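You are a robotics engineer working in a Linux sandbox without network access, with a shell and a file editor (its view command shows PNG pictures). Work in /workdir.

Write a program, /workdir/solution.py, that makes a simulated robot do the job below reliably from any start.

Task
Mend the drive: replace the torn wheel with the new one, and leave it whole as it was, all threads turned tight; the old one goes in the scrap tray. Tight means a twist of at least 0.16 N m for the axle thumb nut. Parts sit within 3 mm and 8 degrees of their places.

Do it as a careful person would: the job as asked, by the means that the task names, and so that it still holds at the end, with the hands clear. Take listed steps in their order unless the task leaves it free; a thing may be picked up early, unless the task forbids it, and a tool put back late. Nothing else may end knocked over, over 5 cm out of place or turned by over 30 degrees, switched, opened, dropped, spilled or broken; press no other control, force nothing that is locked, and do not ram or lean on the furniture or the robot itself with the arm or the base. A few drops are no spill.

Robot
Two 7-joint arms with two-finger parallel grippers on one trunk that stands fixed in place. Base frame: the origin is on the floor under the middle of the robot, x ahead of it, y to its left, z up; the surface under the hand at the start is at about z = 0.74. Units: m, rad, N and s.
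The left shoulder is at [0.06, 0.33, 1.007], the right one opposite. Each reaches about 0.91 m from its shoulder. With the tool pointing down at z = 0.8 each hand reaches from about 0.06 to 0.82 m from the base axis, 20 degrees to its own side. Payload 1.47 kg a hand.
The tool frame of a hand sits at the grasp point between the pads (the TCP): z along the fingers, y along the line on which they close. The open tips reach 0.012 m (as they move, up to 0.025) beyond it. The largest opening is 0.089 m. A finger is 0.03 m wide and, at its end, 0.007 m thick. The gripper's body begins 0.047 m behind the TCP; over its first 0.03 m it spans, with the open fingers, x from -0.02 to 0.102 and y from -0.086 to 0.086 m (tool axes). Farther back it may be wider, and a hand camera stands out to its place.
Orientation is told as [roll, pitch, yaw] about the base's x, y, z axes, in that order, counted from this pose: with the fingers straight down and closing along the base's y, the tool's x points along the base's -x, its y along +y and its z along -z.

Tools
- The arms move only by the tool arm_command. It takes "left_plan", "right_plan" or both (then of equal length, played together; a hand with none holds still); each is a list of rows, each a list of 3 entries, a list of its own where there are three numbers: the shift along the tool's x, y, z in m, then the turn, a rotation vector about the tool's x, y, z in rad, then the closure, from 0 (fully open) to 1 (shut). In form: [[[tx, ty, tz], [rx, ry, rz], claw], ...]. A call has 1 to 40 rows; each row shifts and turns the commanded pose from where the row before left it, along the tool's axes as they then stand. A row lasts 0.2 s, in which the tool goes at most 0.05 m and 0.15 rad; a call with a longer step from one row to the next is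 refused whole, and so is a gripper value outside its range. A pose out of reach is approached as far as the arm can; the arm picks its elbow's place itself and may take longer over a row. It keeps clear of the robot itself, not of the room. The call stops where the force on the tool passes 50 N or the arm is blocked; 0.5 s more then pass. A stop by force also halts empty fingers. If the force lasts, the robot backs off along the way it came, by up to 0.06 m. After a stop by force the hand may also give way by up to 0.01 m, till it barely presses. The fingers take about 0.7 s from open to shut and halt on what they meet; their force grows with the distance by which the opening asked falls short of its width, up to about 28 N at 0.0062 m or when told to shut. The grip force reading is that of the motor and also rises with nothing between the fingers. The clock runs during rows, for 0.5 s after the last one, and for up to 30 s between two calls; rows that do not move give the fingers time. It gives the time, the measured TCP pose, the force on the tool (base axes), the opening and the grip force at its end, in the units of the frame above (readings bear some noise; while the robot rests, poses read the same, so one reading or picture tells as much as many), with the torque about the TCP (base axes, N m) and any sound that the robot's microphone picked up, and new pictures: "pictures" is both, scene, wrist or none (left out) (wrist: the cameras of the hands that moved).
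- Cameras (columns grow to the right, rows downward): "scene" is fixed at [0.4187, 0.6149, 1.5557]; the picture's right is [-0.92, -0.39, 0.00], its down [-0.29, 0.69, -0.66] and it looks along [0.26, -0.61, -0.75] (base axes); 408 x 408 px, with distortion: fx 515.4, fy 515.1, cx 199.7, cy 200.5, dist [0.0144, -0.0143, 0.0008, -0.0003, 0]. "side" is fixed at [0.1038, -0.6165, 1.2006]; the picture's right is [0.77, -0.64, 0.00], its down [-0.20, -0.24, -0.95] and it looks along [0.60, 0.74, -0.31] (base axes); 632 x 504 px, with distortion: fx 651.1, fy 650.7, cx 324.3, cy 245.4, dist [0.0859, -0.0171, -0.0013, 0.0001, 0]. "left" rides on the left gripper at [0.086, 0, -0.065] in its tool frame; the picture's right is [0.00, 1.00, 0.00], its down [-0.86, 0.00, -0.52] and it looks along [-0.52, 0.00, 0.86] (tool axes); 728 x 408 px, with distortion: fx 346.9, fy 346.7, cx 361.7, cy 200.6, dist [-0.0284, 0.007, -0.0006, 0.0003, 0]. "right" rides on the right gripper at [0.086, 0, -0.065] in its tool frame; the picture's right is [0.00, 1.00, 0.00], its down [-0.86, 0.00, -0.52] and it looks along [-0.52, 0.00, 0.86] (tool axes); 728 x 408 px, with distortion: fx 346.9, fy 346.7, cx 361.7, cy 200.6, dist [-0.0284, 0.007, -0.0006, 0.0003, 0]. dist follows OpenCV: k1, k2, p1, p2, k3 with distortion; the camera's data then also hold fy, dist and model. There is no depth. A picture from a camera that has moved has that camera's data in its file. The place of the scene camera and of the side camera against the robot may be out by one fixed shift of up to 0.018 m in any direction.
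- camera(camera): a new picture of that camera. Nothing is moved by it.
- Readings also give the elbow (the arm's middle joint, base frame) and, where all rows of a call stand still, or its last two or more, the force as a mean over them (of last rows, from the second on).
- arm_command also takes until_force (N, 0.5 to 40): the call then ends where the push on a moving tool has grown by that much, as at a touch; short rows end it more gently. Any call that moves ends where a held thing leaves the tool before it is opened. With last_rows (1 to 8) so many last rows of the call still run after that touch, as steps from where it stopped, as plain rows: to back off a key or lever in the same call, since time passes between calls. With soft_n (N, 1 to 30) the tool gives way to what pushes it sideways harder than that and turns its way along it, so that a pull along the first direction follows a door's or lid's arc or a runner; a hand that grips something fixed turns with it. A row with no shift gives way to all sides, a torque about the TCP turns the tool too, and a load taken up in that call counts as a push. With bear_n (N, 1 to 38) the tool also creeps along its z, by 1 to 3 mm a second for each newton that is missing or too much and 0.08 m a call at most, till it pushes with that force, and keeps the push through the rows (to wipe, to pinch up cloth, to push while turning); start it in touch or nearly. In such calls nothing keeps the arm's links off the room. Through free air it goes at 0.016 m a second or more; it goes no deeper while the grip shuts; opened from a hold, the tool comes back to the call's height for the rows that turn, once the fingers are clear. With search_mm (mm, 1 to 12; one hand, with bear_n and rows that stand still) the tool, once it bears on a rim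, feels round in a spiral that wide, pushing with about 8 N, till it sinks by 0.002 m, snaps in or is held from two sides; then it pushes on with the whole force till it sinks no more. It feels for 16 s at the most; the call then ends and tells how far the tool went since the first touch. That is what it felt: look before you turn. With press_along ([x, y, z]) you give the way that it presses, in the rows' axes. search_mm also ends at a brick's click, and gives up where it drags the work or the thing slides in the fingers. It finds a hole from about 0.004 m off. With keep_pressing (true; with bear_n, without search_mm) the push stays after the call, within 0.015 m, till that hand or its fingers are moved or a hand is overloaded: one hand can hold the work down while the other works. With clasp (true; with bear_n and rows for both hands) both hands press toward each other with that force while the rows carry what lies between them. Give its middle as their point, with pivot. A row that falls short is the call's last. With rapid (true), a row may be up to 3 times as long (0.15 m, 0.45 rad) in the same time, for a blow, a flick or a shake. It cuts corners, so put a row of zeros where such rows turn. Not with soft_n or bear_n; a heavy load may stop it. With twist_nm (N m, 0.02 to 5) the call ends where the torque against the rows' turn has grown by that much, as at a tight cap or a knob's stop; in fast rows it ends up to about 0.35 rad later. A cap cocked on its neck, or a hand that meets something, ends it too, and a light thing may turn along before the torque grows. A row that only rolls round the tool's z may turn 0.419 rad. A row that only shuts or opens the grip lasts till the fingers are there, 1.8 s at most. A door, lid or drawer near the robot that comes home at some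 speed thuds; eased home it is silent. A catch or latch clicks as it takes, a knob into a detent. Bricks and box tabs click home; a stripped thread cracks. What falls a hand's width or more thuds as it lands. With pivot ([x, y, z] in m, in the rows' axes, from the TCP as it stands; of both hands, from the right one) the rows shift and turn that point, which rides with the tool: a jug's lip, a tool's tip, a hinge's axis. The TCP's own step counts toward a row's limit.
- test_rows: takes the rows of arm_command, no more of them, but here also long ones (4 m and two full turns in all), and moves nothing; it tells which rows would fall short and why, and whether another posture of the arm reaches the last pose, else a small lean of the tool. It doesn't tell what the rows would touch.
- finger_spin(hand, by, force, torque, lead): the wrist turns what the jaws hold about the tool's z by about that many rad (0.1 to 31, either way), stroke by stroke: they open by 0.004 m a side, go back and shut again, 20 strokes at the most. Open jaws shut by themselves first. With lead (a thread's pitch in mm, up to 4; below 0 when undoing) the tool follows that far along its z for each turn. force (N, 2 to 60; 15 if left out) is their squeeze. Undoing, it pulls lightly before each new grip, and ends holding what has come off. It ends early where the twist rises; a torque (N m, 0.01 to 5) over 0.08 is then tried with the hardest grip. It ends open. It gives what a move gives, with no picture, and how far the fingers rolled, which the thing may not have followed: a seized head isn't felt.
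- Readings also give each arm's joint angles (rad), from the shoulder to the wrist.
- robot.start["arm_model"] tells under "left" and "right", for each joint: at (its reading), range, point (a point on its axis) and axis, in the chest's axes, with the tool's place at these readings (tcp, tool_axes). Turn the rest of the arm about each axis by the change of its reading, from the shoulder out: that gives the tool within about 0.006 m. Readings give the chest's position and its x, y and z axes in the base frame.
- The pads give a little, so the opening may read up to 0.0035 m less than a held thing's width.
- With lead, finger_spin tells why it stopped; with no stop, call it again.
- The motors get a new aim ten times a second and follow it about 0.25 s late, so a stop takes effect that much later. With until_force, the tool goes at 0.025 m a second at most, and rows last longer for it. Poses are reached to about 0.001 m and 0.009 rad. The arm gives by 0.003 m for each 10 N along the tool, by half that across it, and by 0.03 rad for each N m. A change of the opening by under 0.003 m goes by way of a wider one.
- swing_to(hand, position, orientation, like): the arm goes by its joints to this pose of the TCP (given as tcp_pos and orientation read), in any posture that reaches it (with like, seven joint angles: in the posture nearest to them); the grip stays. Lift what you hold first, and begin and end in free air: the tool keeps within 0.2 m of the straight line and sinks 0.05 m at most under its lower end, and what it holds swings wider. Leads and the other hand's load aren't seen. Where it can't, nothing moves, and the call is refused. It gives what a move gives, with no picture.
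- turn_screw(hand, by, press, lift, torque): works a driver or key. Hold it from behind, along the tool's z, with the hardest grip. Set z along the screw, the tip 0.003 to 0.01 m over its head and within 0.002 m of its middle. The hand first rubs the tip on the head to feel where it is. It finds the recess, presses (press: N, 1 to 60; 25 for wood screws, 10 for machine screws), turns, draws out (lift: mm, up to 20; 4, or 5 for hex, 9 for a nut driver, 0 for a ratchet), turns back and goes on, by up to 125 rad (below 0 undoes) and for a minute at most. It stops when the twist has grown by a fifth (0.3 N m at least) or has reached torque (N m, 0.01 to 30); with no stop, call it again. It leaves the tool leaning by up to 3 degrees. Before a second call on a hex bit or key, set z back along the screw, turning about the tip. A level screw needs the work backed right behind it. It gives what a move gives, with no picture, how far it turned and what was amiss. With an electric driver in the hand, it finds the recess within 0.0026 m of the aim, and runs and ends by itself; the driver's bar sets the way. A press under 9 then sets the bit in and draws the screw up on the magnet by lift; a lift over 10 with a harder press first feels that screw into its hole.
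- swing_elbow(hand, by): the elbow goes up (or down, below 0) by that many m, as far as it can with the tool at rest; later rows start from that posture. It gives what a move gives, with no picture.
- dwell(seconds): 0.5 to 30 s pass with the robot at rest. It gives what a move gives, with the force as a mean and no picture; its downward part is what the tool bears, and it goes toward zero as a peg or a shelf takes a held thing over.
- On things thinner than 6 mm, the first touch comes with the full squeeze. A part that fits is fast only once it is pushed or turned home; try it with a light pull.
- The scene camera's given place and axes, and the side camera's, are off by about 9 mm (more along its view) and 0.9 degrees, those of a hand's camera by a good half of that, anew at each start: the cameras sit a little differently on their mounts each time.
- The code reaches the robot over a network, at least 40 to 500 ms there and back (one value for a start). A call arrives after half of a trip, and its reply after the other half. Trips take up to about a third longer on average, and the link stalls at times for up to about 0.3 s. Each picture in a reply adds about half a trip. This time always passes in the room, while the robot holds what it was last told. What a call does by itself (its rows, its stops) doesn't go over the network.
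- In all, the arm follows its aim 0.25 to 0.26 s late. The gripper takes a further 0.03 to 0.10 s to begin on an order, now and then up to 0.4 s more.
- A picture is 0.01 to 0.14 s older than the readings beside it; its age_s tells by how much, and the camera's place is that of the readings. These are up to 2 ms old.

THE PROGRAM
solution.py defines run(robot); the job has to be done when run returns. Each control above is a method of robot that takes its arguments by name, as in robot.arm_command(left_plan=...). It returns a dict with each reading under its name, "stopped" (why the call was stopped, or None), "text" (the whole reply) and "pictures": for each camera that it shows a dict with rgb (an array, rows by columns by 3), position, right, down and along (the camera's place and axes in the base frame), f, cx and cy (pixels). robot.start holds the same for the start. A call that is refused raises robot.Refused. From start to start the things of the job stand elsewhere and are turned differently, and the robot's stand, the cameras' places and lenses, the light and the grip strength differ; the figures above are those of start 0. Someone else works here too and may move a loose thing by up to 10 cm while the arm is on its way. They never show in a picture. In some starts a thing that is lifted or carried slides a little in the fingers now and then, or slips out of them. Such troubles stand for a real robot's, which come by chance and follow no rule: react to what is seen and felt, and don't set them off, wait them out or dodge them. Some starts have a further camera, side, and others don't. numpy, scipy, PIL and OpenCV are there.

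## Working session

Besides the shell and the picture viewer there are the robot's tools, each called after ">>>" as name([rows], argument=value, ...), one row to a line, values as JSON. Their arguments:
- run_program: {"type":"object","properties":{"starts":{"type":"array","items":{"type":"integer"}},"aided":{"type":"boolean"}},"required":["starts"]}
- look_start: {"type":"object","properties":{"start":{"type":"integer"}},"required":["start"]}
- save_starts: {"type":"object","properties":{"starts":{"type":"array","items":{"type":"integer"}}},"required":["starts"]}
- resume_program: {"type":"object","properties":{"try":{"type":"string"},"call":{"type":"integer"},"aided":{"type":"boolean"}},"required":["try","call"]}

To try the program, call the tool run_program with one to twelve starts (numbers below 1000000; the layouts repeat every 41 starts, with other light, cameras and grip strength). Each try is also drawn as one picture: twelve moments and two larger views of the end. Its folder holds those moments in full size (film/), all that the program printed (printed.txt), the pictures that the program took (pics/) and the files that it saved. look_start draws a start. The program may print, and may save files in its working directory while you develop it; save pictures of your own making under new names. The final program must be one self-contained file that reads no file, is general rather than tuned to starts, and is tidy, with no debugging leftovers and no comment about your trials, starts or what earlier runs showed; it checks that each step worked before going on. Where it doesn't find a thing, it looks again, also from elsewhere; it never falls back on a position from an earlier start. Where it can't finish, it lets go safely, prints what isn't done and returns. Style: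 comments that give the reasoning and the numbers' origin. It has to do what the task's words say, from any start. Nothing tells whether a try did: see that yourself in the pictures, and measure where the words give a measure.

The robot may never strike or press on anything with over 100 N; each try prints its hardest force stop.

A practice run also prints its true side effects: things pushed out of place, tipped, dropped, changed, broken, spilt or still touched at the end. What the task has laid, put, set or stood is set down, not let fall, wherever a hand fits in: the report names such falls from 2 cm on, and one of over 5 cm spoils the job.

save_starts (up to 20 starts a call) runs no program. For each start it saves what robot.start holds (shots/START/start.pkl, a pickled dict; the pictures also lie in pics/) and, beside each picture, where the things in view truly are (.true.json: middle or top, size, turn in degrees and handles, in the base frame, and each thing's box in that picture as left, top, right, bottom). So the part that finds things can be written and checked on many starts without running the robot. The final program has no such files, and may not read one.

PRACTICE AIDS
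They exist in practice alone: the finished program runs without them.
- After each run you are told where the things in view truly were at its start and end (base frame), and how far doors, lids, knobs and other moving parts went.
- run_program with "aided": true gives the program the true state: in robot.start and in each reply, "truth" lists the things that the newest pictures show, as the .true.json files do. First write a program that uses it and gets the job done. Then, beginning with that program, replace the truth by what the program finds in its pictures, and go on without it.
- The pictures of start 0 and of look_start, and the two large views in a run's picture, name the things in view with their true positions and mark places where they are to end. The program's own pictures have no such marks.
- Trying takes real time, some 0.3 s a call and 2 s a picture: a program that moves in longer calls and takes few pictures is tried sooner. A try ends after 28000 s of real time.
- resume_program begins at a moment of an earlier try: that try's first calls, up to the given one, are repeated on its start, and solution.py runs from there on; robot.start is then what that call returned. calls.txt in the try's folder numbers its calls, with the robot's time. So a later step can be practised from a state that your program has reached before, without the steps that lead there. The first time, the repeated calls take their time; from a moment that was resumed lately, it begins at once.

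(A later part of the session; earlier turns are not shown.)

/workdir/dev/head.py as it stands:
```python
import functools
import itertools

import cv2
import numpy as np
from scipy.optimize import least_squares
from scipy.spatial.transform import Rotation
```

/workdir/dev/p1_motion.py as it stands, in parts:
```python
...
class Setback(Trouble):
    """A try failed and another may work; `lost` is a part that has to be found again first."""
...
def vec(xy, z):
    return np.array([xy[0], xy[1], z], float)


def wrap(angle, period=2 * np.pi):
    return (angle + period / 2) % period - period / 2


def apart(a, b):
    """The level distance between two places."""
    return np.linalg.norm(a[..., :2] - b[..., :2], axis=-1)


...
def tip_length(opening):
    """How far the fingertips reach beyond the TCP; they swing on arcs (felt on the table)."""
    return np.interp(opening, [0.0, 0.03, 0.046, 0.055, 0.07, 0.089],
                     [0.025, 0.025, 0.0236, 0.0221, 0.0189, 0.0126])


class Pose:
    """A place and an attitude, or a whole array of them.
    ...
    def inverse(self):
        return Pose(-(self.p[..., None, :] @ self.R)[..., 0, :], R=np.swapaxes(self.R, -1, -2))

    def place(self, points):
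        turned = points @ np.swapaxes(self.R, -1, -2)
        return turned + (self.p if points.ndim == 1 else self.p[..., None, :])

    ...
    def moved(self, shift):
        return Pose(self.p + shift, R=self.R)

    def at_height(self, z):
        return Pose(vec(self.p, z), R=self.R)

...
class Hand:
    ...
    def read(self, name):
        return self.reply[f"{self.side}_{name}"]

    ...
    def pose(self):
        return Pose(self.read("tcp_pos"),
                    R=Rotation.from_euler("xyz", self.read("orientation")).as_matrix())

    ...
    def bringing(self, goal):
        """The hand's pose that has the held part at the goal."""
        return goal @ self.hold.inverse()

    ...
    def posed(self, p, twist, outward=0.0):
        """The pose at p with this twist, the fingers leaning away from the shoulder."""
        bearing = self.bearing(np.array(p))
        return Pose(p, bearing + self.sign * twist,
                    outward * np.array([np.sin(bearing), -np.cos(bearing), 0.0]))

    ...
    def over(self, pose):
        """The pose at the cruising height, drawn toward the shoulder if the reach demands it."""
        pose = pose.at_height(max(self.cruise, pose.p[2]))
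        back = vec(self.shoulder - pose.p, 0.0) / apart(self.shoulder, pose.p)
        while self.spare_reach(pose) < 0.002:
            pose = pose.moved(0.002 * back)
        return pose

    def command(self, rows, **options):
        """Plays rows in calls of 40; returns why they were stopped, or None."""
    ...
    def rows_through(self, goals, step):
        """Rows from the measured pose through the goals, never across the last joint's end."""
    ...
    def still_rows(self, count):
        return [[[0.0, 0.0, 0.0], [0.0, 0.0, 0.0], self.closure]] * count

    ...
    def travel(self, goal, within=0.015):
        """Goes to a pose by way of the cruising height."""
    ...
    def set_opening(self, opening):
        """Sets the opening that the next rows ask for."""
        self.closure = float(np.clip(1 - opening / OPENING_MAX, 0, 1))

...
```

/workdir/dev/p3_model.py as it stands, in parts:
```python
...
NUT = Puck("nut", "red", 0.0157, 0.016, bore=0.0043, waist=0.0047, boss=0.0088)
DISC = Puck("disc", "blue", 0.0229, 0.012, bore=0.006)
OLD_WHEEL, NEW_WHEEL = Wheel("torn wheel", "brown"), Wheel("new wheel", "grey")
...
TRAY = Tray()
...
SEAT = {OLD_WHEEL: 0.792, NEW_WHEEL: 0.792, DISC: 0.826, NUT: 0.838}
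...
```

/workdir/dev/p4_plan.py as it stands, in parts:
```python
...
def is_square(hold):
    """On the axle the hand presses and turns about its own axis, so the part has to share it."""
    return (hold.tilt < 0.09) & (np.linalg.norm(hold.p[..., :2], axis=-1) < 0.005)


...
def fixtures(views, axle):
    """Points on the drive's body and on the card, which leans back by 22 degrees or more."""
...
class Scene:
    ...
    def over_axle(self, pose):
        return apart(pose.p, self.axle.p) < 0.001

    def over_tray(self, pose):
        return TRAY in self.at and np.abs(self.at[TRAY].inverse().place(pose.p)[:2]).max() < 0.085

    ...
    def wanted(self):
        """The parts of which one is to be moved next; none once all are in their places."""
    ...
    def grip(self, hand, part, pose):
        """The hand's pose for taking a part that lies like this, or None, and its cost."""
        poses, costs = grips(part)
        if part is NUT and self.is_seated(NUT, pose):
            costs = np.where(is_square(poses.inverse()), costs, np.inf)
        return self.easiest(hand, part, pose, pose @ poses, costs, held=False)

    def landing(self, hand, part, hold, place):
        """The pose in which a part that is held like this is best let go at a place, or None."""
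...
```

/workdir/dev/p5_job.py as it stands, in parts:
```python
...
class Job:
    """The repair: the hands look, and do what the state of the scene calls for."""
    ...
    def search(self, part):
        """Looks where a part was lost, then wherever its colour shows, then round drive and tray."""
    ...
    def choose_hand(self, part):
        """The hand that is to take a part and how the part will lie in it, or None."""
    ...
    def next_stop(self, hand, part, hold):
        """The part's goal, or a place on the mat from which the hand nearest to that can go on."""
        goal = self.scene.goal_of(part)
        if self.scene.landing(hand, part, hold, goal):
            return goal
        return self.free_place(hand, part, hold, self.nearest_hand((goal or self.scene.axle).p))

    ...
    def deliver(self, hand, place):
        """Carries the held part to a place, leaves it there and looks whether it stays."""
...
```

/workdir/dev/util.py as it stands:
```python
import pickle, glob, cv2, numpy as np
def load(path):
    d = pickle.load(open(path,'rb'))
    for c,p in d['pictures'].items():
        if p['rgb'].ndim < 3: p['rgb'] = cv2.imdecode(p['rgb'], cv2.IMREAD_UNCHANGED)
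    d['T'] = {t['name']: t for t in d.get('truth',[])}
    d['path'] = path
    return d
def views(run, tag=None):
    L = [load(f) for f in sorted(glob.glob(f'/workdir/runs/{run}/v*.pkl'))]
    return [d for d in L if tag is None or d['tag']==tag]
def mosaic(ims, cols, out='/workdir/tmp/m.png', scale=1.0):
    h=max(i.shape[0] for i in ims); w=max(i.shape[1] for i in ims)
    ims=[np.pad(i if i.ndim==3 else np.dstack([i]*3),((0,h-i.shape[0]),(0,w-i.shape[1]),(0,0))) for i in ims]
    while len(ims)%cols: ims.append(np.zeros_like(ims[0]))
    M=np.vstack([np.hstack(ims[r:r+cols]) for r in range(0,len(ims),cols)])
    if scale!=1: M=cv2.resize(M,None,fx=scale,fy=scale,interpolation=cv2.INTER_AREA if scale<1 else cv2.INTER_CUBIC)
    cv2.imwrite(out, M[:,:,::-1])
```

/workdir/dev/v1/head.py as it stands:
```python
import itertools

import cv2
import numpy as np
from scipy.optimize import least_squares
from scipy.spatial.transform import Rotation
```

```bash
            hand.settle(hand.bringing(goal.at_height(STUD_TOP + 0.005)))
            if self.sink(hand, goal):
                if hand.part is NUT:
                    hand.part = None
                    self.scene.note(NUT, goal)
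                    self.spin(hand, 2 * np.pi, TIGHTEN_TO)   # a turn, so that its thread holds it
                    hand.rise()
                else:
                    self.release(hand, goal)
                return True
            self.lift(hand)
        return False

    def sink(self, hand, goal):
        """Feels the part down the axle; tells whether it got to the goal.

        It may catch on the stud's end, the step under the stud and the hexagon's end."""
        seat = goal.p[2]
        for height in np.linspace(STUD_TOP - 0.004, seat - 0.003, 2 + int((STUD_TOP - seat) / 0.02)):
            if hand.feel(hand.bringing(goal.at_height(height)), 4):
                break
        for searches in range(4):
            self.measure_hold(hand)
            if hand.part_pose.p[2] < seat + 0.0025:
                return True
            if searches < 3:
                hand.command(hand.still_rows(5), bear_n=8, search_mm=4)
                # The search can leave the tool leaning.
                hand.feel(hand.bringing(Pose(hand.part_pose.p, goal.yaw)), 10)
        return False

    # The nut

    def spin(self, hand, angle, torque):
        """Turns the nut, inward for a positive angle; returns why that stopped early, or ''."""
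        hand.reply = self.robot.finger_spin(hand=hand.side, by=angle, force=15, torque=torque,
                                            lead=float(np.sign(angle)) * PITCH)
        hand.set_opening(hand.opening)
        return hand.reply["stopped"] or ""

    def follow_nut(self, hand):
        """Measures how high the nut stands by now, and sets the open fingers round it again."""
        self.confirm(hand, NUT, 0.005)
        hand.settle(Pose(self.scene.at[NUT].p + NUT_GRIP, hand.pose.yaw))

    def unscrew(self, hand):
        """About seven turns, of which a call makes three; it ends holding the nut once it is off."""
        self.tight = False
        for _ in range(8):
            self.spin(hand, -31.0, 0.5)
            if hand.opening < NUT.grip_width + 0.004:
                self.scene.at[NUT] = Pose(hand.pose.p - NUT_GRIP, hand.pose.yaw)
                return
            self.follow_nut(hand)
        raise Trouble("the nut does not come off")

    def tighten(self):
        """Tight is what the wrist feels as the twist asked for while the nut is seen on the disc."""
        hand = self.hands[0]
        self.approach(hand, NUT)
        for _ in range(6):
            stopped = self.spin(hand, 31.0, TIGHTEN_TO)
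            self.follow_nut(hand)
            if "twist" in stopped and self.scene.at[NUT].p[2] < SEAT[NUT] + 0.002:
                self.tight = True
                return
        self.scene.doubtful.add(NUT)
        raise Setback("the nut does not turn tight", NUT)

    # The course of the work

    def shift(self, wanted):
        """Moves one of the wanted parts a stage on, or else a part that is in its way."""
        scene = self.scene
        for part in wanted + scene.in_the_way_of(wanted[0]):
            if choice := self.choose_hand(part):
                break
        else:
            raise Trouble(f"the {wanted[0].name} "
                          + ("cannot be got at" if wanted[0] in scene.at else "is nowhere to be seen"))
        hand, hold = choice
        place = self.next_stop(hand, part, hold)
        print(f"Bringing the {part.name} to the "
              + ("axle." if scene.over_axle(place) else "tray." if scene.over_tray(place) else "mat."))
        self.take(hand, part)
        self.deliver(hand, place)
        if part not in wanted and wanted[0] in scene.at:
            scene.lose(wanted[0], place.p)   # it may have come along or dropped

    def step(self):
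        """Does the next thing that is called for; tells whether there was one."""
        scene, hand = self.scene, self.active
        if hand:
            self.use(hand).rise()
        if not scene.axle:
            self.measure_drive()
        elif unseen := [thing for thing in (NEW_WHEEL, TRAY) if thing not in scene.at
                        and thing is not hand.part and (thing is TRAY or thing not in scene.missing)]:
            self.survey(unseen)   # nothing is taken apart before these have been seen
        elif hand.part:
            self.deliver(hand, self.next_stop(hand, hand.part, hand.hold))
        else:
            for part in list(scene.missing):
                self.search(part)
            if wanted := scene.wanted():
                self.shift(wanted)
            elif self.tight:
                return False
            else:
                self.tighten()
        return True

    def repair(self):
        """Takes about ten steps if nothing goes wrong; a dropped part costs up to eight more."""
        for _ in range(40):
            try:
                if not self.step():
                    return
            except Setback as setback:
                print(f"Trying again: {setback}.")
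                if setback.lost:
                    self.scene.lose(setback.lost, self.active.pose.p)
        raise Trouble("too many tries have failed")

    def undone(self):
        stack = self.scene.stack
        on = sum(stack[:count] == STACK[:count] for count in (1, 2, 3))
        return (["put the torn wheel in the scrap tray"] * (not self.scene.scrapped)
                + [f"put the {part.name} on" for part in STACK[on:]]
                + ["turn the nut tight"] * (not self.tight))

    def let_go(self):
        """Sets down what is still held, on the mat or else on what is under it; takes the hands away."""
        def attempt(action):
            try:
                action()
            except (Trouble, self.robot.Refused) as trouble:
                print(f"While letting go: {trouble}.")

        def lower():
            hand.feel(hand.pose.at_height(TABLE), 3)
            self.release(hand, hand.part_pose)

        hand = self.active
        if hand and hand.part:
            attempt(lambda: self.deliver(hand, self.free_place(hand, hand.part, hand.hold, hand)))
        if hand and hand.part:
            attempt(lower)
        for each in self.hands:
            attempt(each.retire)


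def run(robot):
    job = Job(robot)
    try:
        job.repair()
    except (Trouble, robot.Refused) as trouble:
        print(f"Stopped: {trouble}.")
    job.let_go()
    undone = job.undone()
    print("Not done: " + "; ".join(undone) + "." if undone else "The drive is mended and its nut is tight.")
E
git init -q . 2>/dev/null; mv p4_job.py p4_job_old.py
cat > build.sh <<'E'
#!/bin/sh
# build.sh [extra files appended, e.g. devtail.py]
cd /workdir/dev
cat head.py p1_motion.py p2_view.py p3_model.py p4_plan.py p5_job.py "$@" > ../solution.py
python3 -c "import ast;ast.parse(open('/workdir/solution.py').read())" && wc -l ../solution.py
E
cat > t21.py <<'E'
# offline: grip planning on the located drop cases
from t20 import *
exec(''.join(open('/workdir/dev/'+f).read() for f in ('p4_plan.py','p5_job.py')))
np.set_printoptions(precision=3,suppress=True,linewidth=200)
class FakeRobot:
    def __init__(s,d): s.start=d
L={}
for f in glob.glob('/workdir/tmp/loc_*.pkl'): L.update(pickle.load(open(f,'rb')))
for run,name,ns in cases():
    key=f'{run[-2:]}:{ns[0]}'
    if key not in L or (sys.argv[1:] and name not in sys.argv[1].split(',')): continue
    D=[load(f'{run}/v{n:03d}.pkl') for n in ns]; part=PARTS[name]; d=D[0]
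    j=Job(FakeRobot(load(f'/workdir/shots/{int(run[-2:])}/start.pkl'))); s=j.scene
    s.axle=Pose(*d['axle']); j.hands.sort(key=lambda h:apart(h.shoulder,s.axle.p))
    cal=[V(x) for x in (load(f) for f in sorted(glob.glob(run+'/v*.pkl'))[5:10])]
    for v in cal: v.set_mount(np.zeros(6))
    s.fixtures=fixtures(cal,s.axle)
    for p,q in AT(d).items():
        if p is not part: s.note(p,q)
    _,p,R,share=L[key]; pose=Pose(p,R=R)
    if not part.period: pose=Pose(p,np.arctan2(pose.axis[1],pose.axis[0]),lean_of(pose.axis))
    s.note(part,pose); o=f'{key} {name} r{apart(pose.place(part.middle),s.axle.p)*1e3:.0f} z{pose.place(part.middle)[2]:.3f} t{np.degrees(pose.tilt):.0f}:'
    t0=time.time()
    for k in range(4):
        c=j.choose_hand(part)
        if c:
            h,hold=c; g=s.at[part]@hold.inverse(); cost=s.grip(h,part,s.at[part])[1]
            goal=s.landing(h,part,hold,Pose(vec(h.shoulder[:2]+[.5,-h.sign*.0],TABLE)+[-.05,0,0]))
            C=hold.place(part.grip_middle)
            o+=f' {h.side} cost {cost:.1f} lean {np.degrees(g.tilt):.0f} rel {np.degrees(hold.tilt):.0f} a {C[0]*1e3:.0f} d {(C[2]+tip_length(part.grip_width))*1e3:.1f} -> '+(f'tip {np.degrees(goal.tilt):.0f} hand {np.degrees((goal@hold.inverse()).tilt):.0f}' if goal else 'NO LANDING'); break
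        w=s.in_the_way_of(part)
        if not w: o+=' STUCK'; break
        o+=f' remove {w[0].name}{"" if j.choose_hand(w[0]) else "(NO GRIP)"};'; s.at.pop(w[0])
    print(o,'%.1fs'%(time.time()-t0),flush=True)
E
ls ../tmp/loc_*; python3 t21.py
```

```text
../tmp/loc_disc.pkl
../tmp/loc_new.pkl
../tmp/loc_nut,.pkl
../tmp/loc_nut.pkl
../tmp/loc_torn.pkl
16:62 nut r45 z0.766 t89: remove disc; remove torn wheel; left cost 16.1 lean 19 rel 70 a 6 d 8.3 -> tip 30 hand 40 2.4s
16:103 disc r160 z0.748 t1: left cost -0.2 lean 0 rel 0 a 0 d 4.0 -> tip 0 hand 0 0.8s
16:125 disc r40 z0.828 t56: remove torn wheel; left cost 7.8 lean 56 rel 0 a -0 d 4.0 -> tip 0 hand 0 1.3s
16:146 torn wheel r154 z0.771 t12: left cost 0.7 lean 12 rel 0 a -0 d 7.0 -> tip 0 hand 0 0.8s
16:167 new wheel r118 z0.761 t4: left cost 0.2 lean 4 rel 0 a -0 d 7.0 -> tip 0 hand 0 0.7s
17:48 nut r93 z0.757 t90: left cost 16.3 lean 30 rel 60 a -0 d 5.0 -> tip 30 hand 30 0.6s
17:84 disc r35 z0.832 t1: left cost 0.3 lean 0 rel 0 a 0 d 4.0 -> tip 0 hand 0 0.9s
17:137 new wheel r156 z0.848 t49: remove torn wheel; STUCK 0.6s
18:46 nut r76 z0.755 t33: remove disc; remove torn wheel; left cost 9.7 lean 16 rel 30 a 0 d 1.7 -> tip 0 hand 30 2.5s
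18:68 disc r68 z0.760 t9: remove torn wheel; left cost 4.4 lean 9 rel 0 a -6 d 4.0 -> tip 0 hand 0 1.5s
18:134 new wheel r80 z0.799 t60: left cost 11.5 lean 60 rel 0 a 0 d 4.2 -> tip 0 hand 0 0.7s
19:48 nut r64 z0.760 t170: right cost 48.4 lean 26 rel 150 a 11 d 1.7 -> tip 100 hand 50 0.9s
19:68 disc r37 z0.832 t0: left cost -0.2 lean 0 rel 0 a 0 d 4.0 -> tip 0 hand 0 0.9s
19:99 torn wheel r90 z0.770 t14: left cost 1.5 lean 14 rel 0 a -0 d 7.0 -> tip 0 hand 0 0.9s
19:120 new wheel r47 z0.830 t42: right cost 6.1 lean 42 rel 0 a 0 d 4.2 -> tip 0 hand 0 0.7s
20:62 nut r39 z0.829 t49: right cost 11.1 lean 29 rel 20 a 0 d 1.7 -> tip 0 hand 20 0.8s
20:81 disc r39 z0.829 t29: right cost 7.9 lean 1 rel 30 a -0 d 0.8 -> tip 0 hand 30 0.9s
20:125 torn wheel r90 z0.772 t17: left cost 1.5 lean 17 rel 0 a 0 d 7.0 -> tip 0 hand 0 0.9s
20:146 new wheel r131 z0.850 t65: STUCK 0.0s
21:47 nut r81 z0.754 t145: right cost 71.1 lean 15 rel 160 a -11 d 1.7 -> tip 180 hand 20 0.9s
21:84 disc r237 z0.763 t89: right cost 13.8 lean 39 rel 50 a 0 d 4.0 -> tip 10 hand 40 0.8s
21:121 torn wheel r118 z0.762 t6: right cost 0.2 lean 6 rel 0 a -0 d 7.0 -> tip 0 hand 0 0.9s
21:144 new wheel r2 z0.832 t4: right cost 0.5 lean 4 rel 0 a 0 d 7.0 -> tip 0 hand 0 0.7s
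22:50 nut r169 z0.747 t178: right cost 47.4 lean 49 rel 130 a 11 d 1.7 -> tip 100 hand 30 1.0s
22:72 nut r41 z0.780 t106: remove disc; remove torn wheel; left cost 18.2 lean 26 rel 80 a 6 d 8.3 -> tip 40 hand 40 2.7s
23:52 nut r69 z0.760 t164: left cost 47.8 lean 26 rel 150 a 6 d 1.7 -> tip 100 hand 50 0.8s
23:91 disc r37 z0.828 t26: right cost 10.1 lean 4 rel 30 a 11 d 0.8 -> tip 0 hand 30 0.8s
23:112 torn wheel r162 z0.763 t7: left cost 0.4 lean 7 rel 0 a 0 d 7.0 -> tip 0 hand 0 0.9s
23:133 new wheel r148 z0.757 t0: right cost 5.0 lean 10 rel 10 a 0 d 4.2 -> tip 0 hand 10 0.6s
23:152 new wheel r77 z0.799 t10: right cost 0.6 lean 10 rel 0 a -0 d 7.0 -> tip 0 hand 0 0.7s
24:66 nut r178 z0.746 t178: left cost 47.0 lean 48 rel 130 a 11 d 1.7 -> tip 100 hand 30 1.0s
24:90 nut r123 z0.746 t178: right cost 48.9 lean 49 rel 130 a 11 d 1.7 -> tip 100 hand 30 0.9s
24:114 disc r53 z0.832 t12: right cost 1.8 lean 12 rel 0 a 0 d 4.0 -> tip 0 hand 0 0.9s
25:48 nut r123 z0.747 t177: right cost 49.3 lean 52 rel 130 a 11 d 1.7 -> tip 100 hand 30 0.9s
25:69 nut r37 z0.798 t115: remove disc; remove torn wheel; right cost 20.7 lean 25 rel 90 a 6 d 8.3 -> tip 40 hand 50 2.4s
25:104 disc r36 z0.832 t1: right cost 0.3 lean 0 rel 0 a 0 d 4.0 -> tip 0 hand 0 0.7s
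25:157 new wheel r156 z0.776 t17: right cost 1.4 lean 17 rel 0 a 0 d 7.0 -> tip 0 hand 0 0.6s
26:46 nut r48 z0.767 t91: remove disc; remove torn wheel; right cost 15.2 lean 31 rel 60 a 0 d 8.4 -> tip 20 hand 40 2.4s
26:67 disc r39 z0.829 t35: right cost 9.9 lean 5 rel 30 a -6 d 0.8 -> tip 10 hand 20 0.6s
26:99 torn wheel r80 z0.781 t27: right cost 3.8 lean 27 rel 0 a -0 d 4.2 -> tip 0 hand 0 0.8s
26:136 new wheel r100 z0.763 t6: right cost 0.3 lean 6 rel 0 a -0 d 7.0 -> tip 0 hand 0 0.7s
28:83 nut r4 z0.856 t26: right cost 3.1 lean 26 rel 0 a -0 d 8.3 -> tip 0 hand 0 0.8s
28:105 disc r38 z0.828 t28: right cost 9.0 lean 2 rel 30 a -6 d 0.8 -> tip 0 hand 30 0.8s
28:140 torn wheel r102 z0.774 t9: left cost 1.0 lean 9 rel 0 a 0 d 7.0 -> tip 0 hand 0 0.8s
28:174 new wheel r198 z0.757 t0: left cost -0.2 lean 0 rel 0 a 0 d 7.0 -> tip 0 hand 0 0.7s
```

```bash
cd /workdir/dev; rm -rf .git
cat > devtail.py <<'E'


# ---- dev only ----
import pickle as _pickle, traceback as _tb, sys as _sys, time as _time
_NAMES={'nut':'axle thumb nut','disc':'clamp disc'}
class Recorder:
    def __init__(s, robot):
        s._r = robot; s.start = robot.start; s.Refused = robot.Refused; s.n = 0; s.log = open('calls_log.txt','w'); s.T={}; s.job=None
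    def note(s,*a): print('      #',*a,file=s.log,flush=True)
    def __getattr__(s, name):
        f = getattr(s._r, name)
        def call(**kw):
            s.n += 1
            r = f(**kw)
            side = kw.get('hand') or ('left' if 'left_plan' in kw or kw.get('camera')=='left' else 'right')
            st=[fr.name for fr in _tb.extract_stack()[:-1] if fr.name not in('<lambda>','command','run','_run','<module>','step','repair','call','<genexpr>') and not fr.name.startswith('_')][-3:]
            if r.get('truth'): s.T={t['name']:t for t in r['truth']}
            if r.get('pictures'):
                h=[h for h in s.job.hands if h.side==side][0]; sc=s.job.scene
                d=dict(r); d['tag']='/'.join(st); d['mount']=h.mount; d['part']=h.part.name if h.part else None
                d['at2']={p.name:(np.array(q.p),np.array(q.R)) for p,q in sc.at.items()}; d['hold2']=(np.array(h.hold.p),np.array(h.hold.R)) if h.hold else None
                d['axle']=(np.array(sc.axle.p),sc.axle.yaw) if sc.axle else None
                d['pictures'] = {c: dict(p, rgb=cv2.imencode('.png', p['rgb'])[1]) for c,p in r['pictures'].items()}
                _pickle.dump(d, open('v%03d.pkl' % s.n, 'wb'))
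            opts = {k:(len(v) if k.endswith('plan') else v) for k,v in kw.items() if k not in('hand','like','position','orientation')}
            extra = {k:v for k,v in r.items() if k not in ('text','pictures','truth','stopped','time_s') and not k.startswith(('left','right','chest','stopped'))}
            j=r.get(side+'_joint angles') or [0]*7
            print(s.n, r.get('time_s'), '/'.join(st), name if name!='arm_command' else '', *[f'{k}={v}' for k,v in opts.items()], r.get(side+'_tcp_pos'), r.get(side+'_orientation'), 'F', r.get(side+'_wrist_force'), 'Tz', (r.get(side+'_torque') or [0,0,0])[2], 'w', r.get(side+'_gripper_width'), 'j237', j[1],j[2],j[6], extra or '', '|', r.get('stopped') or '', file=s.log, flush=True)
            return r
        return call
def _err(rec,part,pose):
    t=rec.T.get(_NAMES.get(part.name,part.name))
    if not t: return 'tilt %.0f'%np.degrees(pose.tilt)
    e=(pose.p+pose.R[:,2]*part.height/2-t['centre'])*1e3
    flat=pose.tilt<.05 and t['tilt']<3
    return f"err {np.round(e,1)} yaw {np.degrees(wrap(pose.yaw-np.radians(t['yaw']),part.period)) if part.period and flat else 0:.1f} tilt {np.degrees(pose.tilt):.0f} truth {t['centre']} tilt {t['tilt']}"
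_run=run
_hooks=[]
def run(robot):
    global fit
    rec=Recorder(robot); np.set_printoptions(precision=4,suppress=True,linewidth=200)
    init,recog,mh,md,insp,appr,land,fit0=Job.__init__,Job.recognise,Job.measure_hold,Job.measure_drive,Job.inspect,Job.approach,Job.set_down,fit
    shares=[]
    def fit(*a,**k):
        r=fit0(*a,**k); shares.append(round(r[1],2)); return r
    def _init(s,r): init(s,r); rec.job=s
    def _seen(tag,s,part,ok):
        rec.note(tag,part.name,ok,shares,*( (s.scene.at[part].p,_err(rec,part,s.scene.at[part])) if ok else ({k:v for k,v in rec.T.get(_NAMES.get(part.name,part.name),{}).items() if k in('centre','tilt')},))); return ok
    def _recog(s,view,part,*a,**k):
        shares.clear(); return _seen('recognise',s,part,recog(s,view,part,*a,**k))
    def _insp(s,part,place):
        shares.clear(); return _seen('inspect',s,part,bool(insp(s,part,place)))
    def _mh(s,hand,*a):
        shares.clear(); r=mh(s,hand,*a); rec.note('hold',hand.part.name,shares,np.round(hand.hold.p*1e3,1),'rel %.1f'%np.degrees(hand.hold.tilt),_err(rec,hand.part,hand.part_pose)); return r
    def _md(s):
        md(s); f=s.scene.fixtures; rec.note('axle',s.scene.axle.p,np.degrees(s.scene.axle.yaw),_err(rec,OLD_WHEEL,s.scene.at[OLD_WHEEL]),'plate %.0f'%np.degrees(np.arctan2(*(f[1]-f[0])[1::-1])))
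    def _appr(s,hand,part):
        appr(s,hand,part); hold=hand.pose.inverse()@s.scene.at[part]; C=hold.place(part.grip_middle)
        if not is_square(hold) or hand.pose.tilt>.05: rec.note('GRIP',part.name,'lean %.0f rel %.0f a %.0f d %.1f'%(np.degrees(hand.pose.tilt),np.degrees(hold.tilt),C[0]*1e3,(C[2]+tip_length(part.grip_width))*1e3))
    def _land(s,hand,goal):
        if goal.tilt>.01 or hand.bringing(goal).tilt>.1: rec.note('LAND',hand.part.name,'tip %.0f lean %.0f'%(np.degrees(goal.tilt),np.degrees(hand.bringing(goal).tilt)))
        land(s,hand,goal)
    Job.__init__,Job.recognise,Job.measure_hold,Job.measure_drive,Job.inspect,Job.approach,Job.set_down=_init,_recog,_mh,_md,_insp,_appr,_land
    import builtins
    def _p(*a,**k):
        if 'file' in k or not str(a[0]).startswith('Bringing'): builtins.print(*a,**k)
        if 'file' not in k: rec.note('PRINT',*a)
    globals()['print']=_p
    for hook in _hooks: hook(rec)
    _run(rec)
E
cat > inject.py <<'E'

# ---- dev only: open the fingers on purpose, to practise the recovery ----
def _inject(rec):
    import zlib
    rng=np.random.default_rng(zlib.crc32(rec.start['pictures']['scene']['rgb'].tobytes())+_SALT)
    plan=_PLAN(rng); count={}; deliver=Job.deliver
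    def _deliver(s,hand,place):
        part=hand.part; count[part]=count.get(part,0)+1
        if (part,count[part]) in plan and hand.pose.tilt<.2:
            lo,hi=plan[part,count[part]]
            a=rng.uniform(0.55*np.pi,1.45*np.pi); r=rng.uniform(lo,hi); d=np.array([np.cos(a),np.sin(a),0])
            p=vec(s.scene.axle.p,.92)+d*r
            hand.travel(hand.over(hand.posed(p-0.02*d,np.clip(hand.twist,0.8,5.4))),within=.06)
            rows=hand.rows_through([hand.pose.moved(0.04*d)],0.02)
            hand.part=None; hand.set_opening(part.grip_width+0.012)
            for row in rows: row[2]=hand.closure
            hand.command(rows+hand.still_rows(5))
            raise Setback(f'INJECTED drop of the {part.name} at r {r:.3f}',part)
        deliver(s,hand,place)
    Job.deliver=_deliver
_hooks.append(_inject)
E
cat > plan1.py <<'E'
_SALT=1
def _PLAN(rng): return {(NUT,1):(0.01,0.16)}
E
cat > t13.py <<'E'
# offline: planning on layouts 0..29 from the true places
import sys; sys.path.insert(0,'/workdir/dev')
from util import *
import json,time
exec(''.join(open(f'/workdir/dev/{n}.py').read() for n in ['head','p1_motion','p2_view','p3_model','p4_plan','p5_job']))
class FakeRobot:
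    def __init__(s,d): s.start=d
class Blind:
    def paint(s,c,p): return np.abs(p[...,0]-s.x)>.061
def truth(s):
    T={}
    for f in glob.glob(f'/workdir/shots/{s}/pics/*.true.json'):
        for t in json.load(open(f))['things']: T[t['name']]=t
    return T
for k in range(30):
    d=load(f'/workdir/shots/{k}/start.pkl'); T=truth(k)
    j=Job(FakeRobot(d)); s=j.scene; s.axle=Pose(vec(T['torn wheel']['centre'],.838),-np.pi/2)
    b=Blind(); b.x=s.axle.p[0]; s.fixtures=fixtures([b],s.axle)
    j.hands.sort(key=lambda h:apart(h.shoulder,s.axle.p))
    s.note(TRAY,Pose(vec(T['scrap']['top'] if 'scrap' in T else T['scrap tray']['centre'],.74),np.radians(T.get('scrap',T.get('scrap tray'))['yaw'])))
    s.note(NEW_WHEEL,Pose(vec(T['new wheel']['centre'],.74),np.radians(T['new wheel']['yaw'])))
    for p in (OLD_WHEEL,DISC,NUT): s.note(p,s.axle.at_height(SEAT[p]))
    class Green:
        def paint(s,c,p): return np.ones(p.shape[:-1])
    j.lookouts=lambda h:[Green()]
    o=f'{k} {j.hands[0].side[0]}:'; t0=time.time()
    try:
      for _ in range(12):
        w=s.wanted()
        if not w: break
        c=j.choose_hand(w[0])
        if not c: o+=f' NO GRIP {w[0].name}'; break
        h,hold=c; part=w[0]; place=j.next_stop(h,part,hold); cost=s.grip(h,part,s.at[part])[1]
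        s.at.pop(part); goal=s.landing(h,part,hold,place); s.note(part,goal)
        o+=f' {part.name[:3]}/{h.side[0]}{cost:.1f}'+('' if is_square(hold) else f'(lean{np.degrees(hold.tilt):.0f})')+'>'+('A' if s.over_axle(place) else 'T' if s.over_tray(place) else 'm')
    except Trouble as e: o+=' '+str(e)
    print(o,'%.0fs'%(time.time()-t0),flush=True)
E
python3 t13.py
```

```text
0 l: nut/l-0.2>m dis/l-0.2>m tor/l0.2>T new/r0.0>A dis/l-0.2>A nut/l0.1>A 6s
1 r: nut/r0.1>m dis/r-0.1>m tor/r0.5>T new/r-0.2>A dis/r-0.2>A nut/r0.3>A 5s
2 l: nut/l0.1>m dis/l-0.1>m tor/l0.5>T new/l-0.1>A dis/l-0.1>A nut/l-0.2>A 6s
3 l: nut/l-0.3>m dis/l-0.3>m tor/l0.1>T new/l0.4>A dis/l-0.2>A nut/l-0.2>A 5s
4 r: nut/r0.1>m dis/r-0.1>m tor/r0.5>T new/r-0.1>A dis/r0.3>A nut/r-0.2>A 5s
5 r: nut/r-0.2>m dis/r-0.2>m tor/l0.2>T new/l-0.2>A dis/r0.3>A nut/r-0.1>A 6s
6 r: nut/r0.1>m dis/r-0.1>m tor/r0.5>T new/r0.3>A dis/r0.4>A nut/r0.3>A 6s
7 r: nut/r-0.3>m dis/r-0.3>m tor/r0.1>T new/r-0.2>A dis/r-0.2>A nut/r-0.2>A 6s
8 r: nut/r0.1>m dis/r-0.1>m tor/l0.2>T new/r-0.2>A dis/r0.4>A nut/r-0.2>A 5s
9 l: nut/l-0.2>m dis/l-0.2>m tor/l0.2>T new/l5.6(lean10)>m new/l-0.2>A dis/l-0.2>A nut/l0.5>A 6s
10 r: nut/r0.0>m dis/r-0.1>m tor/r0.4>T new/r-0.2>A dis/r0.3>A nut/r-0.1>A 5s
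11 r: nut/r-0.1>m dis/r-0.1>m tor/r0.3>m tor/l-0.2>T new/r-0.2>A dis/r-0.1>A nut/r0.3>A 6s
12 r: nut/r-0.2>m dis/r-0.2>m tor/r0.2>T new/r-0.2>A dis/r0.5>A nut/r0.4>A 6s
13 l: nut/l-0.2>m dis/l-0.2>m tor/l0.2>T new/l-0.1>A dis/l-0.2>A nut/l0.1>A 6s
14 l: nut/l0.1>m dis/l-0.1>m tor/l0.5>T new/r-0.2>m new/l-0.2>A dis/l-0.2>A nut/l-0.2>A 7s
15 l: nut/l-0.2>m dis/l-0.2>m tor/l0.2>T new/r-0.1>A dis/l-0.2>A nut/l0.1>A 6s
16 l: nut/l0.1>m dis/l-0.1>m tor/l0.5>T new/l0.2>A dis/l-0.2>A nut/l-0.2>A 5s
17 l: nut/l-0.2>m dis/l-0.2>m tor/l0.2>T new/l0.4>A dis/l-0.2>A nut/l-0.3>A 6s
18 l: nut/l-0.3>m dis/l-0.3>m tor/l0.1>T new/l-0.2>A dis/l-0.2>A nut/l0.3>A 5s
19 l: nut/l-0.2>m dis/l-0.2>m tor/l0.2>T new/l-0.1>A dis/l-0.2>A nut/l-0.2>A 6s
20 r: nut/r-0.2>m dis/r-0.2>m tor/l0.2>T new/r-0.1>A dis/r-0.2>A nut/r-0.3>A 4s
21 r: nut/r0.1>m dis/r-0.1>m tor/r0.5>m tor/l-0.2>T new/r-0.1>A dis/r0.2>A nut/r-0.2>A 5s
22 l: nut/l0.1>m dis/l-0.1>m tor/l0.5>T new/l-0.2>A dis/l1.1>A nut/l-0.1>A 5s
23 r: nut/r0.1>m dis/r-0.1>m tor/r0.5>m tor/l-0.2>T new/r-0.1>A dis/r0.3>A nut/r-0.2>A 5s
24 r: nut/r-0.2>m dis/r-0.2>m tor/r0.2>T new/r-0.2>A dis/r-0.2>A nut/r-0.2>A 5s
25 r: nut/r-0.2>m dis/r-0.2>m tor/r0.2>T new/r0.2>A dis/r0.3>A nut/r-0.2>A 5s
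26 r: nut/r0.1>m dis/r-0.1>m tor/l0.2>T new/r1.1>A dis/r0.3>A nut/r-0.2>A 4s
27 r: nut/r0.1>m dis/r-0.1>m tor/r0.5>m tor/l-0.1>T new/r6.0(lean10)>m new/r-0.2>A dis/r-0.1>A nut/r0.3>A 5s
28 r: nut/r-0.3>m dis/r-0.3>m tor/l0.2>T new/r-0.0>A dis/r0.5>A nut/r0.3>A 5s
29 r: nut/r-0.2>m dis/r-0.2>m tor/l0.2>T new/l-0.2>A dis/r0.3>A nut/r-0.2>A 5s
```

```bash
cd /workdir/dev; ./build.sh devtail.py inject.py plan1.py
cat > summ.py <<'E'
import sys,re,glob,numpy as np
for run in sorted(sum((glob.glob(f'/workdir/runs/{a}*') for a in sys.argv[1:]),[])):
    L=open(run+'/calls_log.txt').read().splitlines(); print('==',run.split('/')[-1]); n=0
    for l in L:
        if l[0]!=' ':
            n=l.split()[0]; why=l.split('|')[-1].strip() if '|' in l else ''
            F=re.search(r' F \[(.*?)\]',l); f=np.linalg.norm([float(x) for x in F.group(1).split(',')]) if F else 0
            j=re.search(r'j237 (\S+) (\S+) (\S+)',l)
            odd = 'search_mm' in l or f>9 or (why and not ('changed by' in why and ('set_down' in l or 'sink' in l)) and 'come off' not in why and 'twist at the wrist rose' not in why)
            if odd: print(re.sub(r" Tz \S+| j237 \S+ \S+ \S+|\{.*\} ",'',l).replace('left_plan=','L').replace('right_plan=','R').replace('the force on the tool changed by as much as was asked','TOUCH')[:190])
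        else:
            e=re.search(r'err \[(.*?)\] yaw (\S+)',l); big=e and (np.abs([float(x) for x in e.group(1).split()]).max()>(4 if 'tray' in l else 2.5) or abs(float(e.group(2)))>2)
            sh=re.search(r'\[([\d., ]*)\]',l); shs=[float(x) for x in sh.group(1).split(',') if x.strip()] if sh and ('recog' in l or 'hold' in l or 'inspect' in l) else [1]
            low= not shs or max(shs)<(0.5 if 'hold torn' in l else 0.62)
            if int(n)<34 and 'recognise' in l and 'False' in l: continue
            if big or low or 'False' in l or 'inspect' in l or 'GRIP' in l or 'LAND' in l or ('PRINT' in l and 'Bringing' not in l) or ('# axle' in l and not re.search(r'plate -?(0|180|178|2)$',l)):
                l=l.replace(sh.group(0),'%.2f'%max(shs or [0]),1) if sh and ('recog' in l or 'hold' in l or 'inspect' in l) else l
                print('  ',n,re.sub(r' +',' ',l.strip()[2:]).replace(' yaw 0.0','')[:170])
E
```

```text
1741 ../solution.py
```

>>> run_program(starts=[41,42,43,44,45,46,47,48], aided=true)

```text
start 41: the program ran to its end; ended at 667 s after 183 calls; force stops 0; side effects: none; picture: runs/018_start41/film.png
truly, at the start (base frame, m): new wheel middle [0.754, -0.175, 0.757], turned -62.0 degrees; clamp disc middle [0.565, 0.02, 0.832], turned -90.0 degrees; axle thumb nut middle [0.565, 0.02, 0.846], turned -90.0 degrees; torn wheel middle [0.565, 0.02, 0.809], turned -90.0 degrees; scrap top [0.612, 0.193, 0.744], turned -88.0 degrees
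truly, at the end (base frame, m): new wheel middle [0.565, 0.02, 0.809], turned -30.0 degrees; clamp disc middle [0.565, 0.02, 0.832], turned -137.0 degrees; axle thumb nut middle [0.565, 0.02, 0.846], turned -43.0 degrees; torn wheel middle [0.612, 0.193, 0.761], turned -57.0 degrees; scrap top [0.612, 0.193, 0.744], turned -88.0 degrees; scrap tray middle [0.612, 0.193, 0.752], turned -88.0 degrees
Trying again: INJECTED drop of the nut at r 0.136.
The drive is mended and its nut is tight.

start 42: the program ran to its end; ended at 817 s after 240 calls; force stops 0; side effects: none; picture: runs/018_start42/film.png
truly, at the start (base frame, m): new wheel middle [0.667, -0.329, 0.757], turned -134.0 degrees; clamp disc middle [0.565, -0.13, 0.832], turned -90.0 degrees; axle thumb nut middle [0.565, -0.13, 0.846], turned -90.0 degrees; torn wheel middle [0.565, -0.13, 0.809], turned -90.0 degrees; scrap top [0.606, 0.138, 0.744], turned -105.0 degrees; scrap tray middle [0.606, 0.138, 0.752], turned -105.0 degrees
truly, at the end (base frame, m): new wheel middle [0.565, -0.13, 0.809], turned -150.0 degrees; clamp disc middle [0.565, -0.13, 0.832], turned -63.0 degrees; axle thumb nut middle [0.565, -0.13, 0.846], turned -5.0 degrees; torn wheel middle [0.607, 0.139, 0.761], turned -74.0 degrees; scrap top [0.606, 0.138, 0.744], turned -105.0 degrees; colour tile middle [0.505, 0.82, 0.749], turned -82.0 degrees
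Trying again: INJECTED drop of the nut at r 0.128.
Trying again: the nut is not where it was.
The drive is mended and its nut is tight.

start 43: the program ran to its end; ended at 724 s after 207 calls; force stops 0; side effects: none; picture: runs/018_start43/film.png
truly, at the start (base frame, m): new wheel middle [0.555, -0.167, 0.757], turned -107.0 degrees; clamp disc middle [0.615, 0.07, 0.832], turned -90.0 degrees; axle thumb nut middle [0.615, 0.07, 0.846], turned -90.0 degrees; torn wheel middle [0.615, 0.07, 0.809], turned -90.0 degrees; scrap top [0.555, 0.257, 0.744], turned -75.0 degrees; scrap tray middle [0.555, 0.257, 0.752], turned -75.0 degrees
truly, at the end (base frame, m): new wheel middle [0.615, 0.07, 0.809], turned -90.0 degrees; clamp disc middle [0.615, 0.07, 0.832], turned -99.0 degrees; axle thumb nut middle [0.615, 0.07, 0.846], turned 34.0 degrees; torn wheel middle [0.555, 0.256, 0.761], turned -125.0 degrees; scrap top [0.555, 0.257, 0.744], turned -75.0 degrees; scrap tray middle [0.555, 0.257, 0.752], turned -75.0 degrees
Trying again: INJECTED drop of the nut at r 0.151.
The drive is mended and its nut is tight.

start 44: the program ran to its end; ended at 724 s after 184 calls; force stops 0; side effects: none; picture: runs/018_start44/film.png
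truly, at the start (base frame, m): new wheel middle [0.582, -0.161, 0.757], turned -70.0 degrees; clamp disc middle [0.615, 0.02, 0.832], turned -90.0 degrees; axle thumb nut middle [0.615, 0.02, 0.846], turned -90.0 degrees; torn wheel middle [0.615, 0.02, 0.809], turned -90.0 degrees; scrap top [0.552, 0.277, 0.744], turned -85.0 degrees; scrap tray middle [0.552, 0.277, 0.752], turned -85.0 degrees
truly, at the end (base frame, m): new wheel middle [0.615, 0.02, 0.809], turned -30.0 degrees; clamp disc middle [0.615, 0.02, 0.832], turned -111.0 degrees; axle thumb nut middle [0.615, 0.02, 0.846], turned 17.0 degrees; torn wheel middle [0.553, 0.278, 0.761], turned -54.0 degrees; scrap top [0.551, 0.279, 0.744], turned -86.0 degrees; scrap tray middle [0.551, 0.279, 0.752], turned -86.0 degrees
Trying again: INJECTED drop of the nut at r 0.118.
The drive is mended and its nut is tight.

start 45: the program ran to its end; ended at 457 s after 119 calls; force stops 0; side effects: none; picture: runs/018_start45/film.png
truly, at the start (base frame, m): new wheel middle [0.734, -0.423, 0.757], turned 1.0 degrees; clamp disc middle [0.615, -0.13, 0.832], turned -90.0 degrees; axle thumb nut middle [0.615, -0.13, 0.846], turned -90.0 degrees; torn wheel middle [0.615, -0.13, 0.809], turned -90.0 degrees; scrap top [0.558, 0.061, 0.744], turned -102.0 degrees; scrap tray middle [0.558, 0.061, 0.752], turned -102.0 degrees
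truly, at the end (base frame, m): new wheel middle [0.734, -0.423, 0.757], turned 1.0 degrees; clamp disc middle [0.605, -0.265, 0.746], turned 27.0 degrees; axle thumb nut middle [0.642, -0.048, 0.756], turned 86.0 degrees; torn wheel middle [0.558, 0.061, 0.761], turned -52.0 degrees; scrap top [0.558, 0.061, 0.744], turned -102.0 degrees; colour tile middle [0.555, 0.82, 0.749], turned -82.0 degrees
Trying again: INJECTED drop of the nut at r 0.011.
Stopped: the nut cannot be got at.
Not done: put the new wheel on; put the disc on; put the nut on; turn the nut tight.

start 46: the program ran to its end; ended at 695 s after 174 calls; force stops 0; side effects: none; picture: runs/018_start46/film.png
truly, at the start (base frame, m): new wheel middle [0.442, -0.249, 0.757], turned -142.0 degrees; clamp disc middle [0.565, -0.08, 0.832], turned -90.0 degrees; axle thumb nut middle [0.565, -0.08, 0.846], turned -90.0 degrees; torn wheel middle [0.565, -0.08, 0.809], turned -90.0 degrees; scrap top [0.669, 0.14, 0.744], turned -103.0 degrees
truly, at the end (base frame, m): new wheel middle [0.565, -0.08, 0.809], turned -90.0 degrees; clamp disc middle [0.565, -0.08, 0.832], turned 20.0 degrees; axle thumb nut middle [0.565, -0.08, 0.846], turned -56.0 degrees; torn wheel middle [0.668, 0.14, 0.761], turned -73.0 degrees; scrap top [0.669, 0.14, 0.744], turned -103.0 degrees; colour tile middle [0.505, 0.87, 0.749], turned -82.0 degrees
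Trying again: INJECTED drop of the nut at r 0.081.
The drive is mended and its nut is tight.

start 47: the program ran to its end; ended at 729 s after 209 calls; force stops 0; side effects: none; picture: runs/018_start47/film.png
truly, at the start (base frame, m): new wheel middle [0.505, -0.394, 0.757], turned 2.0 degrees; clamp disc middle [0.565, -0.13, 0.832], turned -90.0 degrees; axle thumb nut middle [0.565, -0.13, 0.846], turned -90.0 degrees; torn wheel middle [0.565, -0.13, 0.809], turned -90.0 degrees; scrap top [0.518, 0.101, 0.744], turned -106.0 degrees; scrap tray middle [0.518, 0.101, 0.752], turned -106.0 degrees
truly, at the end (base frame, m): new wheel middle [0.565, -0.13, 0.809], turned 30.0 degrees; clamp disc middle [0.565, -0.13, 0.832], turned 45.0 degrees; axle thumb nut middle [0.565, -0.13, 0.846], turned 178.0 degrees; torn wheel middle [0.518, 0.1, 0.761], turned -76.0 degrees; scrap top [0.518, 0.101, 0.744], turned -106.0 degrees
Trying again: INJECTED drop of the nut at r 0.110.
Trying again: the new wheel has moved.
The drive is mended and its nut is tight.

start 48: the program ran to its end; ended at 653 s after 170 calls; force stops 0; side effects: none; picture: runs/018_start48/film.png
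truly, at the start (base frame, m): new wheel middle [0.629, -0.158, 0.757], turned 124.0 degrees; clamp disc middle [0.565, -0.03, 0.832], turned -90.0 degrees; axle thumb nut middle [0.565, -0.03, 0.846], turned -90.0 degrees; torn wheel middle [0.565, -0.03, 0.809], turned -90.0 degrees; scrap top [0.56, 0.151, 0.744], turned -91.0 degrees; scrap tray middle [0.56, 0.151, 0.752], turned -91.0 degrees
truly, at the end (base frame, m): new wheel middle [0.565, -0.03, 0.809], turned 150.0 degrees; clamp disc middle [0.565, -0.03, 0.832], turned -17.0 degrees; axle thumb nut middle [0.565, -0.03, 0.846], turned 63.0 degrees; torn wheel middle [0.56, 0.149, 0.761], turned -80.0 degrees; scrap top [0.56, 0.151, 0.744], turned -91.0 degrees; scrap tray middle [0.56, 0.151, 0.752], turned -91.0 degrees
Trying again: INJECTED drop of the nut at r 0.112.
The drive is mended and its nut is tight.
```

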